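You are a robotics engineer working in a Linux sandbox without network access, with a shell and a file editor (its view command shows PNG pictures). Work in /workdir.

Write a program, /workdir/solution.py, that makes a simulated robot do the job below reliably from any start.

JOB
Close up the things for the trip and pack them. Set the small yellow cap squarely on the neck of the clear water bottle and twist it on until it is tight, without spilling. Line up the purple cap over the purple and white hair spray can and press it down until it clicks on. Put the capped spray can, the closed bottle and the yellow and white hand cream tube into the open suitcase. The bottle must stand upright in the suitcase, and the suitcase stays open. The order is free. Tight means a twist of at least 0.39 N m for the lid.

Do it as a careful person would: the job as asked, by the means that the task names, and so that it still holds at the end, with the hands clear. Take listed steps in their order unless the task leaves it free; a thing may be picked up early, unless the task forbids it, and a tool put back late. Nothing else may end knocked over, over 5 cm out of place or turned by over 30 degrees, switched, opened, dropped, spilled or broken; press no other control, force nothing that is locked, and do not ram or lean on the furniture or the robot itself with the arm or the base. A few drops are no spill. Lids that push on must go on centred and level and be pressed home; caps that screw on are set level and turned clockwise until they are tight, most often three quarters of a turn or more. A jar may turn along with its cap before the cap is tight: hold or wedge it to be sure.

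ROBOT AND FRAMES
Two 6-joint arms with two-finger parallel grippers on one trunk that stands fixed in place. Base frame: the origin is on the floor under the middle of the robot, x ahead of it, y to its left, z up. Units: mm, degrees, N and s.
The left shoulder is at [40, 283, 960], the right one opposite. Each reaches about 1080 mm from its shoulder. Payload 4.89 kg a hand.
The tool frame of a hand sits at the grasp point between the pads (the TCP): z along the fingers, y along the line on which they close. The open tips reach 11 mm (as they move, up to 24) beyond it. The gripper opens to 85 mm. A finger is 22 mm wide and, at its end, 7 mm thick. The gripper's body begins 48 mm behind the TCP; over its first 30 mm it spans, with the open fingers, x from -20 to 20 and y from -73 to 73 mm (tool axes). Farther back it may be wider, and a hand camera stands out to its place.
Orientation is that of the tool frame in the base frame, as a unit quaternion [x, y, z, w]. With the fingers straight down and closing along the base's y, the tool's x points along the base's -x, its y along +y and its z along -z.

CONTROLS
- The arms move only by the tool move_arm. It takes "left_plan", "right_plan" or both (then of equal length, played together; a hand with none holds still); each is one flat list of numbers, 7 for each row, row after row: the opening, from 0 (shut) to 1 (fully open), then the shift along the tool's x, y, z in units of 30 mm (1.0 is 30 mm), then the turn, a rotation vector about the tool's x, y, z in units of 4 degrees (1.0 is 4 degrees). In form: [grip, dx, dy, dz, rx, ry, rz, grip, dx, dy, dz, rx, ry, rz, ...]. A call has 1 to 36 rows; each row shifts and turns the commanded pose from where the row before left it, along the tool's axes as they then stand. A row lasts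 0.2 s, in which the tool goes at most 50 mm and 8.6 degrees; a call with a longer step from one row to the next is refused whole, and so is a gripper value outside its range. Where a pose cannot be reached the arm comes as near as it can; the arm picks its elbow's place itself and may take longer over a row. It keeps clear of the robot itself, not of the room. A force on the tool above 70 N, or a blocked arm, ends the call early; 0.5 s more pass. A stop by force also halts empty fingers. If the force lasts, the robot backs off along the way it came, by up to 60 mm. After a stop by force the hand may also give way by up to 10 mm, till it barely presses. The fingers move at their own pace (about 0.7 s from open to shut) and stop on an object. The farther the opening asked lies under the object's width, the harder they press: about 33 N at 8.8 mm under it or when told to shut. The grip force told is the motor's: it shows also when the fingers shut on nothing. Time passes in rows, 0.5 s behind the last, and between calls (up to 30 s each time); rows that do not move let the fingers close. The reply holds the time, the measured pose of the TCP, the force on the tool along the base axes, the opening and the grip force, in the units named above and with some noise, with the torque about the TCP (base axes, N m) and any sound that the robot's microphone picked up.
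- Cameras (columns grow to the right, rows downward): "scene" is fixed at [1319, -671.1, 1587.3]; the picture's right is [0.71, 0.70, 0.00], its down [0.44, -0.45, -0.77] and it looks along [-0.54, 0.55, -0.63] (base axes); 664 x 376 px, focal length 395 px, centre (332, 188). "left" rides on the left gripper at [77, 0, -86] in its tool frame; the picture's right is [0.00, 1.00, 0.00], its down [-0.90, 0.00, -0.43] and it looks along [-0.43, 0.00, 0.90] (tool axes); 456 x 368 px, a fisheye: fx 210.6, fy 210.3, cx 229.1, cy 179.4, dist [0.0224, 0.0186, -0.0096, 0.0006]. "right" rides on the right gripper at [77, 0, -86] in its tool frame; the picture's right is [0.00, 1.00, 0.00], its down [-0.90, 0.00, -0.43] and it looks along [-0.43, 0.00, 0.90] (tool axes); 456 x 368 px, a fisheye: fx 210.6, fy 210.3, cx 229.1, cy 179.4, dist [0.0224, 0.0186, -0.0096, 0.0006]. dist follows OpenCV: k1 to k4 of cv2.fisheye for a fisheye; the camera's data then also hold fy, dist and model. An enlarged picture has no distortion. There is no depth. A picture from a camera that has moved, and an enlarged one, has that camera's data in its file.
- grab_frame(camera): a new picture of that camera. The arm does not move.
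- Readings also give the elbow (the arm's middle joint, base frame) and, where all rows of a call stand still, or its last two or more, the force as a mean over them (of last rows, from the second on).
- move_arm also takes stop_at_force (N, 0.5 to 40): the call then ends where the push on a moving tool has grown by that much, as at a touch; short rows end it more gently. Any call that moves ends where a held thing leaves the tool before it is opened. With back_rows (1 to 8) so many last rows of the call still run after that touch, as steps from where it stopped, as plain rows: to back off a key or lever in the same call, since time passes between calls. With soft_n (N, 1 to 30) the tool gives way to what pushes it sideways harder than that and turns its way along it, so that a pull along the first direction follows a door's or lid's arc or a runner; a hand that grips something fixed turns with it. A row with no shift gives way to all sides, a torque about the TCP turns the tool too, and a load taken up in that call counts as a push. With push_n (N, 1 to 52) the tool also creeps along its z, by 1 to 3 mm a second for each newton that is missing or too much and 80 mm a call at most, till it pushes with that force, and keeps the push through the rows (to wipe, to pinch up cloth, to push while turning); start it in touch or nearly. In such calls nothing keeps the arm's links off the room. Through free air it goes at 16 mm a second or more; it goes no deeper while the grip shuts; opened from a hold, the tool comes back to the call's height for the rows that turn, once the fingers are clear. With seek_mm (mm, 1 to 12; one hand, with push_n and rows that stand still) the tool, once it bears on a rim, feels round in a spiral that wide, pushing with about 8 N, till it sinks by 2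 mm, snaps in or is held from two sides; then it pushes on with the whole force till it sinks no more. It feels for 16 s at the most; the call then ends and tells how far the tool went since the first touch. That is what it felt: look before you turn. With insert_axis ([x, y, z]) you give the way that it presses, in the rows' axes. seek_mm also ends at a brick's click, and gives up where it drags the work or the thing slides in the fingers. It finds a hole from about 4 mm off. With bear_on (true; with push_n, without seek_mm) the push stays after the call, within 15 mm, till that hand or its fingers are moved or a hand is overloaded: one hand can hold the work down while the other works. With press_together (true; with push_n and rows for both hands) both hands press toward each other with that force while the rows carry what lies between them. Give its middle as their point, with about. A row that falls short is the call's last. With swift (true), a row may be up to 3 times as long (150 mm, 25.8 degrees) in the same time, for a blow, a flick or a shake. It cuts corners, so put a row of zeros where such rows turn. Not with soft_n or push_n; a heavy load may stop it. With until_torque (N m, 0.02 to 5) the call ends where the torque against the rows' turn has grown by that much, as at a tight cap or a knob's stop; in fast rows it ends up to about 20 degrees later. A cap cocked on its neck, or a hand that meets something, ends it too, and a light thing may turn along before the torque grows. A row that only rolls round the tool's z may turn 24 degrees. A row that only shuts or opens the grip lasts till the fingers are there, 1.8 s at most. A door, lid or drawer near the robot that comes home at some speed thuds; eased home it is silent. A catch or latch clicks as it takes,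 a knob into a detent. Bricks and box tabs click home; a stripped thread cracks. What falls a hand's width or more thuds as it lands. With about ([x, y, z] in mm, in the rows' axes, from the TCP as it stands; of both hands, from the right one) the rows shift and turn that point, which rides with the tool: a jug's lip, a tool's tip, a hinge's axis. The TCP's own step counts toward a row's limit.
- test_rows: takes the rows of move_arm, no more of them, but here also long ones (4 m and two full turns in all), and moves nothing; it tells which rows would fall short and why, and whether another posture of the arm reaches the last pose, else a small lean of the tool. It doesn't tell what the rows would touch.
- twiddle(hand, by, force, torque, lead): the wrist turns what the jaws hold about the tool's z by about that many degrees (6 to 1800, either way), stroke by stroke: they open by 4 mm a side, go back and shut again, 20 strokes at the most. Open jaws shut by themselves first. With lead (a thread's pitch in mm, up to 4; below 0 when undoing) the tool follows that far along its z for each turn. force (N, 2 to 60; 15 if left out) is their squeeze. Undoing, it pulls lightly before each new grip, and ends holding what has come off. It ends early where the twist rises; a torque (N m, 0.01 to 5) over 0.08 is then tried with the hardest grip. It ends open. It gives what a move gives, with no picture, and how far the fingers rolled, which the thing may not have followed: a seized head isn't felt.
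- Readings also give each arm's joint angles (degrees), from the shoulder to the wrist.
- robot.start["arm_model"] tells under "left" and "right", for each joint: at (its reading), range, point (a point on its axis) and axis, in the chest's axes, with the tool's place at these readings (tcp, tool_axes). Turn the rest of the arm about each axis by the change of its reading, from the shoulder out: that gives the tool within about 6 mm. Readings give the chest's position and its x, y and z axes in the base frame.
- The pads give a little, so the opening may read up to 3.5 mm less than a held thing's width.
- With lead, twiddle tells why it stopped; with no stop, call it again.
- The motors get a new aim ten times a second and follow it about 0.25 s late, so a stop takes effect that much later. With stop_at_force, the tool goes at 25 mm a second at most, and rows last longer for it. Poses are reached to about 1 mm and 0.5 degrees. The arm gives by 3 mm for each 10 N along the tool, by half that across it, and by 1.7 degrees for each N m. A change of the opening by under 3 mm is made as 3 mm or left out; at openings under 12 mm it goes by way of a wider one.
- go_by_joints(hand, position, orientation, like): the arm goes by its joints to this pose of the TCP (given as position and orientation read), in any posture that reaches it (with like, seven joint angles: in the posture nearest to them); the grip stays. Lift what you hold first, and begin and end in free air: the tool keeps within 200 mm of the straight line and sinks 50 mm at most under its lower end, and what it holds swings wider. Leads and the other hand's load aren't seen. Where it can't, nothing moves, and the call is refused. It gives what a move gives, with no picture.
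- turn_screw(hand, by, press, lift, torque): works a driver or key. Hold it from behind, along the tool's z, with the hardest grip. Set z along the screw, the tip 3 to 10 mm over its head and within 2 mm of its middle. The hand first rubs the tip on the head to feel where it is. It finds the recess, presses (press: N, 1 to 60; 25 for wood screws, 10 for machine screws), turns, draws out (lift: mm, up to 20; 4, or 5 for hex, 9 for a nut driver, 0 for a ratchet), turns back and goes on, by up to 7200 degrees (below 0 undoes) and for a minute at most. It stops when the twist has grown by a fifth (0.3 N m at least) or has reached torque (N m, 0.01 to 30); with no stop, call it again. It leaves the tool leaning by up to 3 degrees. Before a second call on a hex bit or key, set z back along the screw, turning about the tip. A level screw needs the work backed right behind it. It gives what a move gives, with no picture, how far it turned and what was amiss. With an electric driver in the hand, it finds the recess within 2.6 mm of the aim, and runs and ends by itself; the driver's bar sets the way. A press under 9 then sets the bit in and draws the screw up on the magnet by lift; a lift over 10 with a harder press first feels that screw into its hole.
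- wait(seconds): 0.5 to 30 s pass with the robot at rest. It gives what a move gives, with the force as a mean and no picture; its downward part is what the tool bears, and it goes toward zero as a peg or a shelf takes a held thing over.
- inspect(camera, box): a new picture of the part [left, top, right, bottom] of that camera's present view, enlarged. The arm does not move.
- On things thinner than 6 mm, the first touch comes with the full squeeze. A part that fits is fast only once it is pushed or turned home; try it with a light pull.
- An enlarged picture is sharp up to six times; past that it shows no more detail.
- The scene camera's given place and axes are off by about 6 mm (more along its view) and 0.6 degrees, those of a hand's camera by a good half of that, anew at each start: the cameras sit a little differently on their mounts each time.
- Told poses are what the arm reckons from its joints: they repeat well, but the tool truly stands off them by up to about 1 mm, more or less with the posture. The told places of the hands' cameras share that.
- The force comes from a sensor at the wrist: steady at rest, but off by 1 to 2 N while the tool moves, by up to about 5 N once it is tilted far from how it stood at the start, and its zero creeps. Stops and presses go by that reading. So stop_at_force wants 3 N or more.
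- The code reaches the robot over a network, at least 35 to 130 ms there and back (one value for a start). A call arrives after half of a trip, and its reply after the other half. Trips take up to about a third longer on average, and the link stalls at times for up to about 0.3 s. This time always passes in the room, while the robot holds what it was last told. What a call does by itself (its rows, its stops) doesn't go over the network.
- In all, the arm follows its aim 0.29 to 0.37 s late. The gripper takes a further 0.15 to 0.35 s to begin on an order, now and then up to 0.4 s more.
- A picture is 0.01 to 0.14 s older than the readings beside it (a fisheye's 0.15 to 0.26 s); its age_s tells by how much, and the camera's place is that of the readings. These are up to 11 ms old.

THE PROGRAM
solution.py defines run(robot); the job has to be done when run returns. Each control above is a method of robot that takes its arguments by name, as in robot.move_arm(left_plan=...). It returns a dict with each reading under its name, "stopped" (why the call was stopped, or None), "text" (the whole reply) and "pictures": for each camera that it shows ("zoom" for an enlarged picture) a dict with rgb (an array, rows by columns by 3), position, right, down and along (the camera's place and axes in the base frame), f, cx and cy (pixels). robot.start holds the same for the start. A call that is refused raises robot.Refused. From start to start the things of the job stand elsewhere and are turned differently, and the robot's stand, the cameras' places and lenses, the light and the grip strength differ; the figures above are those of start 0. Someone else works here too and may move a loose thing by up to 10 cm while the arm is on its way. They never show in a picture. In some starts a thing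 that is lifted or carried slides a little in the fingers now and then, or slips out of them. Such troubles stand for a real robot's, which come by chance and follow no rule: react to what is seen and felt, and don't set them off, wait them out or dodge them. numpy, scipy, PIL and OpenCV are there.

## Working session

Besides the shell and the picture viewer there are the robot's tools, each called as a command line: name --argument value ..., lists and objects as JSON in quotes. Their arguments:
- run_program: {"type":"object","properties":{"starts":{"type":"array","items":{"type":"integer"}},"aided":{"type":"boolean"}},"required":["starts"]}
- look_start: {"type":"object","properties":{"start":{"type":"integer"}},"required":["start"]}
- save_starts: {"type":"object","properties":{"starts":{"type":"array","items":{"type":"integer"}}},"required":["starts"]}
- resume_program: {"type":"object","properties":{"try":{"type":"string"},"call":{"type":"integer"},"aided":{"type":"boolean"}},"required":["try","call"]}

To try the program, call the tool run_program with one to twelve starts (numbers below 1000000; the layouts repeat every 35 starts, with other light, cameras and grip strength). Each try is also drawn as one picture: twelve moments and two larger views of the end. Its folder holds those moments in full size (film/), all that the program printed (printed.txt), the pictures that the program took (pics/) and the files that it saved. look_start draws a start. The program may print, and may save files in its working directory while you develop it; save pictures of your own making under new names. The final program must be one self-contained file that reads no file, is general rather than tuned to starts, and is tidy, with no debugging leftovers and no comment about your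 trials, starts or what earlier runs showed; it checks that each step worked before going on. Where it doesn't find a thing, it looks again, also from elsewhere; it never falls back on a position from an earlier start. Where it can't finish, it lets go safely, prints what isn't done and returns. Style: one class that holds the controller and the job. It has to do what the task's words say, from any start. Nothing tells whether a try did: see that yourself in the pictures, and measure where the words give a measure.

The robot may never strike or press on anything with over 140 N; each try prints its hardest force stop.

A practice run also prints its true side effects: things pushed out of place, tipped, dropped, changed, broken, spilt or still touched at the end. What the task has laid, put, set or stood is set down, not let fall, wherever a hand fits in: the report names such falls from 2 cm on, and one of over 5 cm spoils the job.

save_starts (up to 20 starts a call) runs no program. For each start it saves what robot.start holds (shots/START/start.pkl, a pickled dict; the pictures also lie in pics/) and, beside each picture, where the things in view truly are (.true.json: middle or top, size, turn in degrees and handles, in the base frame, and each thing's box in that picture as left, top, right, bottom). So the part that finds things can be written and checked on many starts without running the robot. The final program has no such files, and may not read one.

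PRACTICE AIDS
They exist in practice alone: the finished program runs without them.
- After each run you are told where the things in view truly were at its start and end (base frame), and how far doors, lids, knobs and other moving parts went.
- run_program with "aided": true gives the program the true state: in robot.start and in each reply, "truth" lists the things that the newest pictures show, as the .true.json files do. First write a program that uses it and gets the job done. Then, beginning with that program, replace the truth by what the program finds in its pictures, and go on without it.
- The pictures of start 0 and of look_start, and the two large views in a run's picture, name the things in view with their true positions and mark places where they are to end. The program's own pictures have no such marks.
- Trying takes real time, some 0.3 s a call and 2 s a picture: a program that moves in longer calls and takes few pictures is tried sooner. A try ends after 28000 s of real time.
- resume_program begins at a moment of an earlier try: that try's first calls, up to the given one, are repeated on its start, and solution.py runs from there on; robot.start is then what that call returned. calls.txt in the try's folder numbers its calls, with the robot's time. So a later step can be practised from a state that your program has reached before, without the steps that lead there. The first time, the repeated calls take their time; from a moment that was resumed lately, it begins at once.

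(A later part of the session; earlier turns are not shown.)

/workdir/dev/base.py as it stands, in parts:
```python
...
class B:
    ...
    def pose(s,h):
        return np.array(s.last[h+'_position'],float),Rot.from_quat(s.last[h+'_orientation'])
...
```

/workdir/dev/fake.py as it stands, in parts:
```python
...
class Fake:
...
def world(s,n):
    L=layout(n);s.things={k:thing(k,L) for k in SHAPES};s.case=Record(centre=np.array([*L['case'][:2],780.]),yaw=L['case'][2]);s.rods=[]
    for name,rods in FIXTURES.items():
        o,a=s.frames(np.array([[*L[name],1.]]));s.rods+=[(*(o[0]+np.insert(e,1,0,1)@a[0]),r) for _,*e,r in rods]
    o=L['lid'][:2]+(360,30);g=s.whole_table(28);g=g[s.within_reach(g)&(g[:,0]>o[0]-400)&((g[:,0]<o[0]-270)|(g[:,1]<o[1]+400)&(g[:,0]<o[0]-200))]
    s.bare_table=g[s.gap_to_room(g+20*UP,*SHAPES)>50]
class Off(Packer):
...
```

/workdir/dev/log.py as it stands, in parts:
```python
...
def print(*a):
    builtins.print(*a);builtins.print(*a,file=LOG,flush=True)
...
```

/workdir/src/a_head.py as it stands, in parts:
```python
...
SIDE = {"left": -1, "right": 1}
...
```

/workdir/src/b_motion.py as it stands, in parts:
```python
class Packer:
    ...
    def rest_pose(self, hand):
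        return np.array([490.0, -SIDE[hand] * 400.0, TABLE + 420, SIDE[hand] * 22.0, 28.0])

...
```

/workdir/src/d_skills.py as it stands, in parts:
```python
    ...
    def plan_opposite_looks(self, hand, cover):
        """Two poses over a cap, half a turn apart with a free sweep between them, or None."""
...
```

```bash
cd /workdir; cat dev/log.py dev/logrun.py; cat dev/vis.py; cat dev/t_cal.py; cat dev/sd.py; ls runs | tail -30
```

```text
# ======================= development logging
import pickle, time, builtins, copy
LOG=open('log.txt','w')
def print(*a):
    builtins.print(*a);builtins.print(*a,file=LOG,flush=True)
def log(*a):
    builtins.print(*a,file=LOG,flush=True)
class Spy:
    def __init__(s,robot):
        s.robot=robot;s.start=robot.start;s.Refused=robot.Refused;s.truth={};s.n=0;s.last=robot.start;s.note(robot.start)
    def note(s,r):
        s.fresh=set()
        for t in r.get('truth',[]) or []:
            k={'water bottle':'bottle','hair spray can':'can','hand cream tube':'tube'}.get(t['name'],t['name'])
            if k=='lid' and max(t['size'])>40:k='cap'
            if k=='weekend case' and 'top' not in t:continue
            old=s.truth.get(k)
            if old and 'centre' in t and 'centre' in old and (np.abs(np.subtract(old['centre'],t['centre'])).max()>2 or abs(old.get('tilt',0)-t.get('tilt',0))>2):
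                log('      TRUTH',k,t['centre'],'yaw',t.get('yaw'),'tilt',t.get('tilt'))
            s.truth[k]=t;s.fresh.add(k)
    def __getattr__(s,name):
        f=getattr(s.robot,name)
        def call(**k):
            r=f(**k);s.n+=1
            if 'time' in r:s.last=r
            if name=='move_arm':
                h='left' if 'left_plan' in k else 'right'
                ex=[l[:150] for l in r['text'].split('\n') if not l.startswith(('time','left_','right_','chest','right joints','left joints','head pan'))]
                ex=['touch' if 'as much as was asked' in l else l.replace('; the commanded pose is now the measured one','') for l in ex]
                o={a:b for a,b in k.items() if 'plan' not in a}
                log(f"    #{s.n} {r['time']} {h[0]} n={len(k[h+'_plan'])//7} {o or ''} p={r[h+'_position']} F={r[h+'_contact_force']} Tz={r[h+'_ft_torque'][2]} w={r[h+'_gripper_width']} g={r[h+'_grip_force']} q7={r[h+'_joint angles'][6]} {ex or ''}")
            else: log(f"    #{s.n} {name} {k}")
            s.note(r)
            return r
        return call
DATA=[]
class Logged(Packer):
    def snap(s,h,points=None):
        V=super().snap(h,points)
        for v in V:
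            q=dict(v.lens);q['rgb']=cv2.imencode('.png',v.lens['rgb'])[1]
            DATA.append(dict(n=s.robot.n,hand=h,pic=q,position=v.position.copy(),truth=copy.deepcopy(s.robot.truth),tool=(s.reading[h+'_position'],s.reading[h+'_orientation']),covered=set(s.covered),case=s.case,things=copy.deepcopy(s.things)))
        return V
    def err(s,n,xy):
        t=s.robot.truth.get(n)
        return '' if not t else f"err={np.round(np.subtract(xy[:2],t['centre'][:2]),1)} tilt={t['tilt']}"+(f" yaw={t['yaw']}" if n=='tube' else '')
    def find(s,views,thing,spots,grain,upright):
        f=super().find(views,thing,spots,grain,upright)
        log(f"  find {f.name} v{len(views)} {'' if upright else 'LYING '}s={f.score:.2f} at {np.round(s.middle(f))} yaw {f.yaw:.0f} moved {-1 if thing.foot is None else np.linalg.norm(f.foot-thing.foot):.1f}",s.err(f.name,s.middle(f)))
        return f
    def locate(s,views,look,*a,**k):
        p,sc=super().locate(views,look,*a,**k)
        if look in FIXTURES or look.startswith('top') or k: log(f"  locate {look} s={sc:.2f} {np.round(p,2)}",s.err(look.split()[-1],p))
        return p,sc
    def find_case(s,views):
        super().find_case(views);log('  case',np.round(s.case.centre,1),round(s.case.yaw,1),'bare',len(s.bare_table),'shift',[np.round(s.cameras[h].shift,1) for h in SIDE])
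    def choose(s,steps):
        t=time.time();r=super().choose(steps);log(f'  planned in {time.time()-t:.1f}s');return r
    def carry_out(s,p):
        log('  plan',p.hand,p.grasp.height,p.grasp.tilt,np.round(p.pick),np.round(p.place));super().carry_out(p)
def run(robot):
    try: Logged(Spy(robot)).run()
    finally: pickle.dump(DATA,open('data.pkl','wb'))
import sys,time;sys.path.insert(0,'dev');from data import *;from util import hcat,vcat
src=''.join(open(f'src/{n}.py').read() for n in ['a_head','b_motion','c_vision','d_skills'])
exec(compile(src,'sol','exec'))
class Stub:
    class Refused(Exception):pass
    start=pickle.load(open('shots/0/start.pkl','rb'))
def packer(): return Packer(Stub())
NOM={(1038,-189):(1050,-200),(1035,-261):(1050,-250),(1024,-178):(1050,-200),(995,-280):(1050,-250)}
def layout(n):
    import json
    T={}
    for c in ['scene','left','right']:
        for t in json.load(open(f'shots/{n%35}/pics/000_{c}.true.json'))['things']: T.setdefault(t['name'],t)
    c=T['weekend case']['top'][:2];o=np.array(NOM.get(tuple(int(v) for v in c),c),float)
    L={'case':(*c,T['weekend case']['yaw']),'lid':(*(o+(-360,-30)),0),'cap':(*(o+(-340,230)),0),'iron':(*(o+(80,365)),0),'wash bag':(*(o+(-300,-280)),90),'mister':(*(o+(-80,-400)),100)}
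    for k,n in(('bottle','water bottle'),('can','hair spray can'),('tube','hand cream tube')):L[k]=(*T[n]['centre'][:2],T[n]['yaw'])
    return {k:np.array(v,float) for k,v in L.items()}
def num(d): return int(d.split('start')[1])
def view_of(P,e):
    if np.median(e['pic']['rgb'].min(-1))>235: return None
    v=P.as_view(e['pic']);v.hand=e['hand'];v.rotation=Rotation.from_quat(e['tool'][1])
    if 'position' in e: v.position=e['position'].copy()
    v.fingers=P.hand_balls(e.get('width',85))[:12];v.fingers[:,:3]=e['tool'][0]+v.rotation.apply(v.fingers[:,:3]);return v
def views_of(P,D): return [v for v in (view_of(P,e) for e in D) if v]
def survey_set(d):
    D=pickle.load(open(d+'/data.pkl','rb'))[:12]
    D=[e for e in D if e['n']<20]
    for e in D: e['pic']['rgb']=cv2.imdecode(e['pic']['rgb'],1)
    return D
def thing(n,L): return Record(name=n,foot=np.array([*L[n][:2],780.]),axis=UP,yaw=L[n][2])
def all_runs():
    return sorted(d for d in glob.glob('runs/0*_start*') if int(d[5:8])>=15 and os.path.exists(d+'/data.pkl'))
import os
def overlay(P,v,look,place,lying=None,size=300):
    im=v.lens['rgb'][...,::-1].copy();im=(im*(0.6+0.4*v.clear[...,None])).astype(np.uint8)
    o,a=P.frames(place[None],lying)
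    for part in P.parts(look):
        eyes=((v.position-o)@a.transpose(0,2,1))[:,0];pts,_=P.outline(part.centres,part.halves,eyes,70)
        for q in P.project(v,(o+pts@a)[0]): cv2.circle(im,(int(q[0]),int(q[1])),1,(0,0,255),-1)
    return cv2.resize(im[::-1,::-1].copy(),(size,size),interpolation=cv2.INTER_AREA)
from vis import *
ims=[]
for d in all_runs():
    if int(d[5:8])<int(sys.argv[1]) or d[5:8]=='020':continue
    D=pickle.load(open(d+'/data.pkl','rb'));D=[e for e in D[12:24] if 'model' not in e['pic'] and e['tool'][0][2]<1000][:4];L=layout(num(d));out=[]
    for e in D:
        e['pic']['rgb']=cv2.imdecode(e['pic']['rgb'],1);P=packer();P.case=e['case'];P.things=e['things'];V=views_of(P,[e])
        n=min(('cap','lid'),key=lambda n:np.linalg.norm(L[n][:2]-e['tool'][0][:2]))
        if not V or n not in P.things:continue
        pl,s=P.locate(V,n,P.around(P.things[n].foot,28,4),3,scaling=0.04);out.append(f"{n[0]}{e['hand'][0]} {s:.2f} x{pl[3]:.3f} {np.round(pl[:2]-L[n][:2],1)}")
        if num(d) in map(int,sys.argv[2:]) and n=='cap':
            o,a=P.frames(pl[None]);im=V[0].lens['rgb'][...,::-1].copy();part=P.parts(n)[0];pts,_=P.outline(part.centres,part.halves,((V[0].position-o)@a.transpose(0,2,1))[:,0],70);m=part.centres.mean(0)
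            for q in P.project(V[0],(o+(m+(pts-m)*pl[3])@a)[0]): cv2.circle(im,(int(q[0]),int(q[1])),1,(0,0,255),-1)
            ims.append(im[::-1,::-1])
    print(d[5:],*out,sep=' | ')
if ims:cv2.imwrite('view/a.png',vcat([hcat(ims[i:i+2]) for i in range(0,len(ims),2)]))
# show pictures of a log-build run: sd.py DIR slice cols scale
import sys,pickle,cv2,numpy as np
sys.path.insert(0,'dev');from util import hcat,vcat
D=pickle.load(open(sys.argv[1]+'/data.pkl','rb'))
idx=eval('np.r_[%s]'%sys.argv[2]);cols=int(sys.argv[3]);sc=float(sys.argv[4])
ims=[]
for i in idx:
    e=D[i];im=cv2.resize(cv2.imdecode(e['pic']['rgb'],1)[::-1,::-1,::-1].copy(),None,fx=sc,fy=sc,interpolation=cv2.INTER_AREA)
    cv2.putText(im,f"{i} #{e['n']} {e['hand'][0]}",(2,12),0,0.45,(0,0,255));ims.append(im)
cv2.imwrite('view/a.png',vcat([hcat(ims[i:i+cols]) for i in range(0,len(ims),cols)]))
015_start14
015_start15
015_start16
015_start17
015_start18
015_start19
015_start20
015_start21
015_start22
015_start23
015_start24
015_start25
016_start39
016_start4
019_start0
019_start1
019_start2
019_start3
020_start0
020_start1
020_start2
020_start3
020_start5
020_start6
021_start0
021_start1
021_start2
021_start3
021_start5
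021_start6
```

```bash
cd /workdir; cat dev/fake.py
```

```text
# offline planner test with a kinematic fake robot: fake.py N..
from vis import *
import builtins
class Fake:
    class Refused(Exception):pass
    def __init__(s,n):
        s.start=pickle.load(open(f'shots/{n}/start.pkl','rb'));s.r={k:v for k,v in s.start.items() if k!='pictures'};s.t=0
    def move_arm(s,**k):
        h='left' if 'left_plan' in k else 'right';rows=np.reshape(k[h+'_plan'],(-1,7))
        p=np.array(s.r[h+'_position']);R=Rotation.from_quat(s.r[h+'_orientation'])
        for r in rows:
            assert np.linalg.norm(r[1:4])*30<=50 and (np.linalg.norm(r[4:])*4<=8.6 or (np.linalg.norm(r[4:6])<1e-9 and abs(r[6])*4<=24)),r
            p=p+R.apply(r[1:4]*30);R=R*Rotation.from_rotvec(r[4:]*4,degrees=True)
        s.t+=len(rows)*.2+.5
        s.r=dict(s.r);s.r[h+'_position']=p;s.r[h+'_orientation']=R.as_quat();s.r['stopped']=None;s.r['text']=''
        return s.r
def world(s,n):
    L=layout(n);s.things={k:thing(k,L) for k in SHAPES};s.case=Record(centre=np.array([*L['case'][:2],780.]),yaw=L['case'][2]);s.rods=[]
    for name,rods in FIXTURES.items():
        o,a=s.frames(np.array([[*L[name],1.]]));s.rods+=[(*(o[0]+np.insert(e,1,0,1)@a[0]),r) for _,*e,r in rods]
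    o=L['lid'][:2]+(360,30);g=s.whole_table(28);g=g[s.within_reach(g)&(g[:,0]>o[0]-400)&((g[:,0]<o[0]-270)|(g[:,1]<o[1]+400)&(g[:,0]<o[0]-200))]
    s.bare_table=g[s.gap_to_room(g+20*UP,*SHAPES)>50]
class Off(Packer):
    def survey(s):
        world(s,s.n);s.tweak(s)
        for h in SIDE:s.rest(h)
    def snap(s,h,p=None):return []
    def clasp(s,h,g):s.opening[h]=0;s.load[h]=s.as_load(g);s.load[h].origin=s.pose[h]
    def holds(s,h):return True
    def lower(s,h,d,force=4,pace=2):
        s.move(h,shifted(s.pose[h],-UP*(12.5 if d==20 else d-15 if d in(45,19) else 40 if d>40 else 0)));return Record(stopped='x',text='snap')
    def screw_down(s,w):s.log.append(f'SCREW{w}');return 0
    def cap_can(s,a,f):s.log.append('CAP'+f.hand[0]);super().cap_can(a,f)
    def look_down_on(s,p):
        t=s.robot.t;super().look_down_on(p)
        if s.robot.t-t<1:s.log.append('NOLOOK')
        return []
    def carry_out(s,p):
        s.log.append(f"{p.grasp.name}:{p.hand[0]}{p.grasp.height:.0f}/{p.grasp.tilt} h{p.pick[3]:.0f}>{p.place[3]:.0f}@{p.place[0]:.0f},{p.place[1]:.0f}");super().carry_out(p)
def trial(n,tweak=lambda s:0):
    import vis
    r=Fake(n);p=Off(r);p.n=n;p.log=[];p.tweak=tweak;t=time.time()
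    def pr(*a):
        if a[0].startswith(('could','not done','trouble')):p.log.append('!!'+' '.join(map(str,a)))
    vis.print=pr;p.run();builtins.print(n,f'cpu{time.time()-t:.0f} sim{r.t:.0f}',' | '.join(p.log),flush=True)
if __name__=='__main__':
    for n in map(int,sys.argv[1:]): trial(n)
```

```bash
cd /workdir
time python3 dev/t_cal.py 19 5 2 3
```

```text
019_start0 | cl 0.46 x1.009 [1.  3.1] | cl 0.63 x1.003 [-0.3 -1.6] | lr 0.69 x1.036 [-0.8  1. ] | lr 0.72 x1.042 [-1.5 -1.6]
019_start1 | cl 0.00 x1.052 [-16.5 -27.3] | cl 0.00 x1.002 [10.2 18.5] | cr 0.00 x0.872 [-34.6 -34.3]
019_start2 | cr 0.00 x0.872 [-36.5 -37. ] | lr 0.00 x0.872 [-36.8 -35.4]
019_start3 | lr 0.68 x1.024 [1.8 2.1] | lr 0.72 x1.027 [-0.8 -0. ] | lr 0.70 x0.997 [0.4 0.4] | lr 0.71 x0.996 [0.1 1. ]
021_start0 | cl 0.46 x1.008 [1.1 3.3] | cl 0.63 x1.008 [-0.5 -2. ] | lr 0.68 x1.040 [-0.9  1.2] | lr 0.72 x1.043 [-1.5 -1.8]
021_start1 | cl 0.48 x1.002 [-0.6  1. ] | cl 0.62 x1.003 [ 3.  -0.3] | lr 0.66 x0.986 [0.6 0.7] | lr 0.73 x0.987 [-2.8 -0.2]
021_start2 | cr 0.00 x0.872 [-36.6 -35.6]
021_start3 | ll 0.00 x0.872 [-38.7 -40.7] | lr 0.00 x0.872 [-38.7 -40.7]
021_start5 | lr 0.67 x1.011 [1.5 2.2] | lr 0.72 x1.011 [-1.2 -0.7] | cr 0.00 x0.872 [-33.6 -35.6]
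021_start6 | cl 0.48 x1.011 [1.9 0.6] | cl 0.60 x1.009 [-1.  0.] | lr 0.68 x1.011 [-4.6 -3.3] | lr 0.71 x1.012 [3.  0.1]
real	0m2.669s
user	0m2.568s
sys	0m0.275s
```

```bash
cd /workdir; for d in runs/021_start*; do echo $d; grep -n -E "locate (cap|lid)|  case" $d/log.txt | head -8; done; sed -n 1,60p runs/021_start5/log.txt | cut -c1-170
```

```text
runs/021_start0
19:  case [1105.7 -250.7  780. ] 0.3 bare 0 shift [array([0., 0., 0.]), array([0., 0., 0.])]
30:  locate cap s=0.46 [761.11 -16.7    0.     1.01] err=[1.1 3.3] tilt=0
33:  locate cap s=0.63 [759.52 -22.03   0.     1.01] err=[-0.5 -2. ] tilt=0
37:  locate lid s=0.68 [ 739.09 -278.83    0.      1.04] err=[-0.9  1.2] tilt=0
40:  locate lid s=0.72 [ 738.51 -281.82    0.      1.04] err=[-1.5 -1.8] tilt=0
42:  case [1098.7 -249.   780. ] 0.5 bare 228 shift [array([ 1.6, -1.6,  1.5]), array([-1.6,  0.3,  7.4])]
runs/021_start1
19:  case [1048.3 -249.1  780. ] -0.0 bare 0 shift [array([0., 0., 0.]), array([0., 0., 0.])]
42:  locate cap s=0.48 [709.42 -19.05   0.     1.  ] err=[-0.6  1. ] tilt=0
45:  locate cap s=0.62 [712.97 -20.29   0.     1.  ] err=[ 3.  -0.3] tilt=0
49:  locate lid s=0.66 [ 690.62 -279.26    0.      0.99] err=[0.6 0.7] tilt=0
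52:  locate lid s=0.73 [ 687.23 -280.21    0.      0.99] err=[-2.8 -0.2] tilt=0
54:  case [1042.3 -251.3  780. ] -0.8 bare 170 shift [array([-0.3, -1.9,  0.4]), array([ 1.5,  1.7, -3.9])]
runs/021_start2
19:  case [1054.7 -204.   780. ] -0.3 bare 0 shift [array([0., 0., 0.]), array([0., 0., 0.])]
30:  locate cap s=0.51 [711.91  33.21   0.     1.02] err=[1.9 3.2] tilt=0
33:  locate cap s=0.57 [708.89  27.03   0.     1.01] err=[-1.1 -3. ] tilt=0
37:  locate lid s=0.63 [ 687.85 -226.62    0.      1.01] err=[-2.2  3.4] tilt=0
40:  locate lid s=0.66 [ 693.86 -230.2     0.      1.01] err=[ 3.9 -0.2] tilt=0
42:  case [1044.8 -200.1  780. ] -0.1 bare 220 shift [array([2.3, 0.3, 4.2]), array([ 1.1, -2.8,  4.1])]
runs/021_start3
19:  case [1099.8 -259.4  780. ] -0.1 bare 0 shift [array([0., 0., 0.]), array([0., 0., 0.])]
95:  locate cap s=0.52 [764.92 -20.37   0.     1.02] err=[ 4.9 -0.4] tilt=0
98:  locate cap s=0.59 [755.02 -19.65   0.     1.01] err=[-5.   0.4] tilt=0
102:  locate lid s=0.68 [ 741.69 -277.71    0.      1.03] err=[1.7 2.3] tilt=0
105:  locate lid s=0.72 [ 739.7  -279.94    0.      1.03] err=[-0.3  0.1] tilt=0
107:  case [1091.8 -252.8  780. ] 0.2 bare 211 shift [array([0.5, 4.6, 4. ]), array([-1. ,  1. ,  4.9])]
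runs/021_start5
19:  case [1102.9 -196.1  780. ] 0.6 bare 0 shift [array([0., 0., 0.]), array([0., 0., 0.])]
30:  locate cap s=0.52 [755.4   38.45   0.     1.07] err=[-4.6  8.5] tilt=0
33:  locate cap s=0.59 [766.84  28.8    0.     0.99] err=[ 6.8 -1.2] tilt=0
37:  locate lid s=0.67 [ 741.51 -227.81    0.      1.01] err=[1.5 2.2] tilt=0
40:  locate lid s=0.72 [ 738.85 -230.73    0.      1.01] err=[-1.2 -0.7] tilt=0
42:  case [1093.  -197.1  780. ] 0.3 bare 222 shift [array([ 0.4, -6.7,  9.9]), array([0.5, 1.4, 2. ])]
runs/021_start6
19:  case [1050.6 -250.   780. ] 0.1 bare 0 shift [array([0., 0., 0.]), array([0., 0., 0.])]
30:  locate cap s=0.48 [711.94 -19.42   0.     1.01] err=[1.9 0.6] tilt=0
33:  locate cap s=0.60 [708.98 -19.96   0.     1.01] err=[-1.  0.] tilt=0
37:  locate lid s=0.68 [ 685.37 -283.32    0.      1.01] err=[-4.6 -3.3] tilt=0
40:  locate lid s=0.71 [ 693.05 -279.93    0.      1.01] err=[3.  0.1] tilt=0
42:  case [1046.3 -247.4  780. ] 0.6 bare 198 shift [array([0.1, 1.2, 1.9]), array([-2.5, -3.8,  2.7])]
    #1 2.2 r n=7  p=[490.0, -399.9, 1200.3] F=[-0.3, -0.5, 0.8] Tz=-0.04 w=85.3 g=0.1 q7=-47.0 
    #2 4.4 l n=7  p=[489.9, 399.3, 1200.3] F=[-1.1, -1.5, 0.7] Tz=0.11 w=85.3 g=0.1 q7=-46.8 
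    #3 inspect {'camera': 'left', 'box': [31, 112, 192, 229]}
    #4 inspect {'camera': 'left', 'box': [94, 45, 324, 217]}
    #5 grab_frame {'camera': 'left'}
    #6 inspect {'camera': 'right', 'box': [146, 50, 375, 220]}
    #7 inspect {'camera': 'right', 'box': [278, 120, 426, 230]}
    #8 grab_frame {'camera': 'right'}
    #9 7.8 l n=8  p=[590.3, 170.8, 1329.5] F=[-0.5, -0.5, -0.2] Tz=-0.01 w=85.3 g=0.1 q7=13.1 
    #10 inspect {'camera': 'left', 'box': [30, 34, 198, 171]}
    #11 inspect {'camera': 'left', 'box': [151, 36, 374, 170]}
    #12 grab_frame {'camera': 'left'}
    #13 10.6 l n=8  p=[490.8, 400.2, 1199.6] F=[-1.2, -1.5, 1.6] Tz=0.11 w=85.3 g=0.1 q7=-46.8 
    #14 13.1 r n=8  p=[589.6, -170.0, 1329.8] F=[-1.7, 0.4, 0.4] Tz=-0.06 w=85.3 g=0.1 q7=13.5 
    #15 inspect {'camera': 'right', 'box': [97, 37, 332, 168]}
    #16 inspect {'camera': 'right', 'box': [276, 35, 426, 170]}
    #17 grab_frame {'camera': 'right'}
    #18 15.9 r n=8  p=[490.9, -399.9, 1199.0] F=[-1.1, 0.1, 0.3] Tz=-0.11 w=85.3 g=0.0 q7=-47.0 
  case [1102.9 -196.1  780. ] 0.6 bare 0 shift [array([0., 0., 0.]), array([0., 0., 0.])]
  find cap v12 s=0.43 at [764.  33. 802.] yaw 0 moved -1.0 
  find tube v12 s=0.40 at [682. 327. 850.] yaw 21 moved -1.0 err=[0.6 4.3] tilt=0 yaw=-156.0
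  find bottle v12 s=0.30 at [735. -46. 888.] yaw 0 moved -1.0 err=[3.3 3.2] tilt=0
  locate iron s=0.27 [ 1.19238e+03  1.69760e+02 -1.50000e-01  1.00000e+00] 
  locate wash bag s=0.31 [ 796.23 -472.04   92.74    1.  ] 
  locate mister s=0.32 [ 1.02357e+03 -5.99490e+02  2.91000e+02  1.00000e+00] 
  find can v12 s=0.37 at [715. 119. 863.] yaw 0 moved -1.0 err=[3.5 4.9] tilt=0
  find lid v12 s=0.51 at [ 742. -229.  786.] yaw 0 moved -1.0 err=[2.4 0.7] tilt=0
    #19 41.1 l n=15  p=[763.1, 32.4, 1062.3] F=[-0.8, 0.0, -0.1] Tz=0.01 w=85.3 g=0.0 q7=89.9 
    #20 inspect {'camera': 'left', 'box': [201, 105, 256, 160]}
  locate cap s=0.52 [755.4   38.45   0.     1.07] err=[-4.6  8.5] tilt=0
    #21 44.5 l n=12  p=[764.1, 32.4, 1062.9] F=[-0.1, 0.2, 0.4] Tz=0.0 w=85.3 g=0.0 q7=-89.9 
    #22 inspect {'camera': 'left', 'box': [202, 104, 257, 160]}
  locate cap s=0.59 [766.84  28.8    0.     0.99] err=[ 6.8 -1.2] tilt=0
    #23 48.6 l n=15  p=[489.8, 400.6, 1199.6] F=[-0.6, -0.8, 0.4] Tz=0.07 w=85.3 g=0.1 q7=-47.1 
    #24 53.2 r n=19  p=[741.7, -229.9, 883.5] F=[-0.5, 0.2, 1.1] Tz=0.0 w=85.3 g=0.1 q7=-90.1 
    #25 inspect {'camera': 'right', 'box': [185, 128, 267, 207]}
  locate lid s=0.67 [ 741.51 -227.81    0.      1.01] err=[1.5 2.2] tilt=0
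    #26 59.1 r n=24  p=[742.5, -229.1, 884.9] F=[0.1, 0.3, 0.3] Tz=-0.01 w=85.3 g=0.1 q7=90.1 
    #27 inspect {'camera': 'right', 'box': [186, 127, 267, 205]}
  locate lid s=0.72 [ 738.85 -230.73    0.      1.01] err=[-1.2 -0.7] tilt=0
    #28 64.7 r n=23  p=[490.9, -399.9, 1200.3] F=[-0.4, -0.6, 1.0] Tz=-0.06 w=85.3 g=0.1 q7=-46.7 
  case [1093.  -197.1  780. ] 0.3 bare 222 shift [array([ 0.4, -6.7,  9.9]), array([0.5, 1.4, 2. ])]
  find cap v12 s=0.53 at [762.  30. 802.] yaw 0 moved 1.8 err=[2.1 0. ] tilt=0
  find tube v12 s=0.41 at [679. 321. 850.] yaw 20 moved 6.8 err=[-1.8 -2.1] tilt=0 yaw=-156.0
  find bottle v12 s=0.22 at [730. -46. 888.] yaw 0 moved 5.1 err=[-1.8  3. ] tilt=0
  find can v12 s=0.35 at [712. 115. 863.] yaw 0 moved 4.8 err=[0.4 1.2] tilt=0
  find lid v12 s=0.47 at [ 740. -228.  786.] yaw 0 moved 1.6 err=[0.4 2.3] tilt=0
  planned in 0.2s
next: pack the tube
  plan right 116 50 [672. 318. 902.  20.  50.] [1005. -121.  908.   -0.   50.]
    #29 71.1 r n=1  p=[491.0, -400.0, 1200.2] F=[-0.5, -0.5, 1.4] Tz=-0.07 w=56.3 g=0.1 q7=-46.6 
    #30 75.7 r n=18  p=[612.2, 296.0, 1047.2] F=[-1.4, -0.6, 0.9] Tz=-0.05 w=56.3 g=0.1 q7=24.0 
    #31 inspect {'camera': 'right', 'box': [188, 77, 265, 196]}
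  find tube v1 s=0.42 at [682. 323. 850.] yaw 47 moved 3.5 err=[0.8 0.2] tilt=0 yaw=-156.0
    #32 77.9 r n=5  p=[614.1, 297.1, 954.6] F=[-1.1, 0.4, 1.0] Tz=-0.16 w=56.3 g=0.0 q7=19.8 
    #33 inspect {'camera': 'right', 'box': [174, 46, 274, 252]}
  find tube v1 s=0.47 at [681. 323. 850.] yaw 11 moved 0.7 err=[0.2 0.4] tilt=0 yaw=-156.0
  find tube v2 s=0.43 at [681. 323. 850.] yaw 13 moved 0.3 err=[0.5 0.4] tilt=0 yaw=-156.0
    #34 81.0 r n=8  p=[674.8, 321.3, 901.9] F=[-2.1, 0.3, 1.3] Tz=-0.18 w=56.3 g=0.1 q7=24.8 
    #35 82.8 r n=1  p=[674.8, 321.3, 901.8] F=[-2.2, 0.2, 1.6] Tz=-0.17 w=16.5 g=27.7 q7=24.8 
```

```bash
cd /workdir; cat dev/t_near.py; grep -h -E "find (tube|can|bottle) v[0-9]+ .*at \[ *(9[0-9][0-9]|1[0-9][0-9][0-9])" runs/021_start*/log.txt | head -50
```

```text
# single close views of the aided dataset: local true score/error, best score further off
from vis import *
from collections import defaultdict
R=defaultdict(list)
for d in sorted(glob.glob('runs/015_start*'))[int(sys.argv[1])::2]:
    L=layout(num(d))
    for e in load(d,('sight',)):
        P=packer();P.case=Record(centre=np.array([*L['case'][:2],780.]),yaw=L['case'][2]);n=e['name'];T=e['truth']
        if n not in T or T[n].get('tilt',0)>5:continue
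        P.covered=set(e['closed'])
        for k in ('bottle','can','tube',n):
            if k in T:P.things[k]=Record(name=k,foot=np.array([*T[k]['centre'][:2],780.]),axis=UP,yaw=T[k]['yaw'])
        t=P.things[n];V=views_of(P,[e])
        if not V:continue
        G=P.around(t.foot,108,12);G=G[P.gap_to_room(G+12*UP,n)>12];far=np.linalg.norm(G-t.foot,axis=1)>50
        q,s=P.locate(V,P.look_of(n),P.around(t.foot,12,12),8);p,f=P.locate(V,P.look_of(n),G[far],8)
        R[P.look_of(n)+(' in case' if P.over_case(t.foot) else '')].append((s,f,np.linalg.norm(q[:2]-t.foot[:2]),np.linalg.norm(p[:2]-t.foot[:2])))
for k,r in sorted(R.items()):
    print(k,'\n  true ',*[f'{x[0]*100:2.0f}' for x in r],'\n  false',*[f'{x[1]*100:2.0f}' for x in r],'\n  err  ',*[f'{x[2]:2.0f}' for x in r])
  find can v4 s=0.41 at [1017. -250.  869.] yaw 0 moved 0.1 err=[ 0.1 -0.7] tilt=0
  find tube v4 s=0.12 at [1019. -133.  856.] yaw 19 moved 2.7 err=[-2.7  0.4] tilt=0 yaw=16.0
  find tube v12 s=0.24 at [1018. -134.  856.] yaw 20 moved 1.6 err=[-3.7 -0.5] tilt=0 yaw=16.0
  find tube v12 LYING s=0.03 at [ 995. -609.  801.] yaw 302 moved 418.8 err=[ -27.  -475.9] tilt=0 yaw=16.0
  find tube v4 s=0.12 at [1019. -133.  856.] yaw 20 moved 2.8 err=[-2.5  0.4] tilt=0 yaw=16.0
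  find tube v4 LYING s=0.09 at [ 981. -152.  807.] yaw 5 moved 111.9 err=[-41.5 -19.3] tilt=0 yaw=16.0
  find tube v4 s=0.16 at [1008. -124.  856.] yaw 2 moved 15.1 err=[-13.7   9.2] tilt=0 yaw=16.0
  find tube v4 LYING s=0.08 at [1054. -172.  807.] yaw 313 moved 28.3 err=[ 31.8 -38.8] tilt=0 yaw=16.0
  find tube v4 s=0.05 at [1034. -139.  856.] yaw 22 moved 16.3 err=[12.  -6.4] tilt=0 yaw=16.0
  find tube v4 LYING s=0.11 at [ 977. -128.  807.] yaw -22 moved 113.0 err=[-44.8   4.9] tilt=0 yaw=16.0
  find tube v4 s=0.37 at [1023. -135.  856.] yaw 22 moved 4.7 err=[ 0.9 -2.1] tilt=0 yaw=16.0
  find tube v4 LYING s=0.19 at [1054. -176.  807.] yaw 305 moved 27.1 err=[ 31.6 -42.8] tilt=0 yaw=16.0
  find tube v4 s=0.13 at [1020. -134.  856.] yaw 20 moved 2.5 err=[-1.7 -0.7] tilt=0 yaw=16.0
  find tube v4 LYING s=0.09 at [ 979. -152.  807.] yaw 4 moved 112.8 err=[-42.6 -18.6] tilt=0 yaw=16.0
  find tube v4 s=0.17 at [1020. -133.  856.] yaw 21 moved 2.9 err=[-1.6 -0.1] tilt=0 yaw=16.0
  find tube v4 s=0.12 at [1019. -132.  856.] yaw 18 moved 3.1 err=[-3.2  1. ] tilt=0 yaw=16.0
  find tube v4 LYING s=0.09 at [ 979. -153.  807.] yaw 5 moved 113.1 err=[-42.6 -19.8] tilt=0 yaw=16.0
  find tube v4 s=0.17 at [1030. -139.  856.] yaw 32 moved 12.0 err=[ 7.8 -5.7] tilt=0 yaw=16.0
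  find tube v4 LYING s=0.03 at [1062. -188.  807.] yaw 303 moved 22.8 err=[ 40.3 -54.5] tilt=0 yaw=16.0
  find tube v4 s=0.15 at [1021. -133.  856.] yaw 20 moved 3.3 err=[-1.2  0. ] tilt=0 yaw=16.0
  find tube v4 LYING s=0.10 at [1053. -170.  807.] yaw 314 moved 29.2 err=[ 31.2 -37.5] tilt=0 yaw=16.0
  find tube v4 s=0.17 at [926. -91. 856.] yaw -12 moved 13.6 err=[-12.7   9.1] tilt=0 yaw=-30.0
  find can v4 s=0.40 at [ 989. -251.  869.] yaw 72 moved 1.0 err=[1.5 0.7] tilt=0
  find tube v4 s=0.43 at [1020. -200.  856.] yaw 63 moved 1.3 err=[0.6 1.1] tilt=0 yaw=-113.0
  find can v4 s=0.39 at [ 962. -278.  869.] yaw 12 moved 1.2 err=[-0.2  1.1] tilt=0
  find can v12 s=0.21 at [903. 105. 863.] yaw 0 moved -1.0 err=[-4.7 -6. ] tilt=0
  find can v12 s=0.21 at [903. 105. 863.] yaw 0 moved -1.0 err=[-4.7 -6. ] tilt=0
  find can v4 s=0.16 at [1077. -465.  869.] yaw 0 moved -1.0 err=[ 169.  -575.8] tilt=0
  find can v4 LYING s=0.23 at [1245. -715.  804.] yaw 176 moved -1.0 err=[ 336.6 -825.7] tilt=0
  find can v2 s=0.00 at [1172. -789.  863.] yaw 0 moved -1.0 err=[ 263.8 -900.3] tilt=0
  find can v2 LYING s=0.00 at [1163. -793.  804.] yaw -47 moved -1.0 err=[ 254.8 -904.4] tilt=0
  find can v4 s=0.10 at [1114. -571.  863.] yaw 0 moved -1.0 err=[ 206.5 -682.3] tilt=0
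  find can v4 LYING s=0.18 at [1055. -595.  804.] yaw 181 moved -1.0 err=[ 146.9 -705.7] tilt=0
  find can v2 s=0.00 at [ 978. -537.  863.] yaw 0 moved -1.0 err=[  70.3 -647.8] tilt=0
  find can v2 LYING s=0.19 at [1006. -538.  804.] yaw 269 moved -1.0 err=[  98.4 -648.5] tilt=0
  find can v4 s=0.23 at [904. 111. 863.] yaw 0 moved -1.0 err=[-3.6 -0.1] tilt=0
  find can v4 LYING s=0.20 at [945.  76. 804.] yaw 128 moved -1.0 err=[ 36.5 -35.4] tilt=0
  find can v4 s=0.25 at [905. 106. 863.] yaw 0 moved -1.0 err=[-2.8 -5.3] tilt=0
  find can v4 LYING s=0.14 at [969. 103. 804.] yaw -6 moved -1.0 err=[60.7 -8.5] tilt=0
  find can v12 s=0.19 at [906. 108. 863.] yaw 0 moved 2.6 err=[-1.9 -2.9] tilt=0
  find can v6 s=0.25 at [908. 107. 863.] yaw 0 moved 2.2 err=[-0.2 -4.3] tilt=0
  find can v6 s=0.24 at [908. 108. 863.] yaw 0 moved 0.8 err=[-0.4 -3.4] tilt=0
  find can v6 s=0.24 at [908. 107. 863.] yaw 0 moved 0.9 err=[-0.5 -4.4] tilt=0
  find can v6 s=0.23 at [908. 107. 863.] yaw 0 moved 0.4 err=[-0.4 -4. ] tilt=0
  find can v6 s=0.25 at [908. 107. 863.] yaw 0 moved 0.9 err=[ 0.5 -3.8] tilt=0
  find can v6 s=0.26 at [908. 107. 863.] yaw 0 moved 0.7 err=[-0.  -4.3] tilt=0
  find tube v4 s=0.27 at [1015. -141.  856.] yaw 18 moved 3.7 err=[ 0.9 -1.7] tilt=0 yaw=-166.0
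  find can v6 s=0.25 at [908. 107. 863.] yaw 0 moved 0.7 err=[-0.4 -3.7] tilt=0
  find can v1 s=0.41 at [909. 110. 863.] yaw 0 moved 3.5 err=[ 1.3 -0.7] tilt=0
  find can v1 s=0.37 at [908. 111. 863.] yaw 0 moved 1.4 err=[0.4 0.4] tilt=0
```

```bash
cd /workdir; cat > dev/t_rise.py <<'E'
from fake import *
for n in range(35):
    p=Off(Fake(n));world(p,n)
    for h in SIDE:p.pose[h]=p.rest_pose(h)
    out=[]
    for h in SIDE:
        for c in('lid','cap'):
            q=p.plan_opposite_looks(h,p.things[c]);out.append(f"{h[0]}-{c}:{'-' if q is None else round(q[0][2]-780)}")
    print(n,*out)
E
cd /workdir; PYTHONPATH=dev python3 dev/t_rise.py
```

```text
Traceback (most recent call last):
  File "/workdir/dev/t_rise.py", line 1, in <module>
    from fake import *
  File "/workdir/dev/fake.py", line 2, in <module>
    from vis import *
  File "/workdir/dev/vis.py", line 1, in <module>
    import sys,time;sys.path.insert(0,'dev');from data import *;from util import hcat,vcat
                                             ^^^^^^^^^^^^^^^^^^
  File "/workdir/dev/data.py", line 1, in <module>
    import pickle,cv2,numpy as np,glob
ModuleNotFoundError: No module named 'cv2'
```

```bash
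cd /workdir; python3 dev/t_rise.py
```

```text
0 l-lid:- l-cap:123 r-lid:104 r-cap:123
1 l-lid:- l-cap:123 r-lid:264 r-cap:123
2 l-lid:- l-cap:223 r-lid:264 r-cap:223
3 l-lid:- l-cap:223 r-lid:104 r-cap:223
4 l-lid:- l-cap:- r-lid:- r-cap:-
5 l-lid:- l-cap:283 r-lid:104 r-cap:283
6 l-lid:- l-cap:123 r-lid:154 r-cap:123
7 l-lid:- l-cap:123 r-lid:204 r-cap:123
8 l-lid:- l-cap:223 r-lid:264 r-cap:223
9 l-lid:- l-cap:123 r-lid:264 r-cap:123
10 l-lid:- l-cap:123 r-lid:154 r-cap:123
11 l-lid:- l-cap:123 r-lid:154 r-cap:123
12 l-lid:- l-cap:123 r-lid:264 r-cap:123
13 l-lid:- l-cap:123 r-lid:264 r-cap:123
14 l-lid:- l-cap:123 r-lid:104 r-cap:123
15 l-lid:- l-cap:123 r-lid:104 r-cap:123
16 l-lid:- l-cap:123 r-lid:104 r-cap:123
17 l-lid:- l-cap:283 r-lid:104 r-cap:283
18 l-lid:- l-cap:123 r-lid:264 r-cap:123
19 l-lid:- l-cap:173 r-lid:264 r-cap:173
20 l-lid:- l-cap:123 r-lid:204 r-cap:123
21 l-lid:- l-cap:123 r-lid:264 r-cap:123
22 l-lid:- l-cap:123 r-lid:204 r-cap:123
23 l-lid:- l-cap:123 r-lid:204 r-cap:123
24 l-lid:- l-cap:123 r-lid:204 r-cap:123
25 l-lid:- l-cap:123 r-lid:264 r-cap:123
26 l-lid:- l-cap:223 r-lid:264 r-cap:223
27 l-lid:- l-cap:123 r-lid:264 r-cap:123
28 l-lid:- l-cap:283 r-lid:104 r-cap:283
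29 l-lid:- l-cap:173 r-lid:154 r-cap:173
30 l-lid:- l-cap:223 r-lid:264 r-cap:223
31 l-lid:- l-cap:123 r-lid:264 r-cap:123
32 l-lid:104 l-cap:173 r-lid:104 r-cap:173
33 l-lid:- l-cap:223 r-lid:104 r-cap:223
34 l-lid:- l-cap:223 r-lid:104 r-cap:223
```

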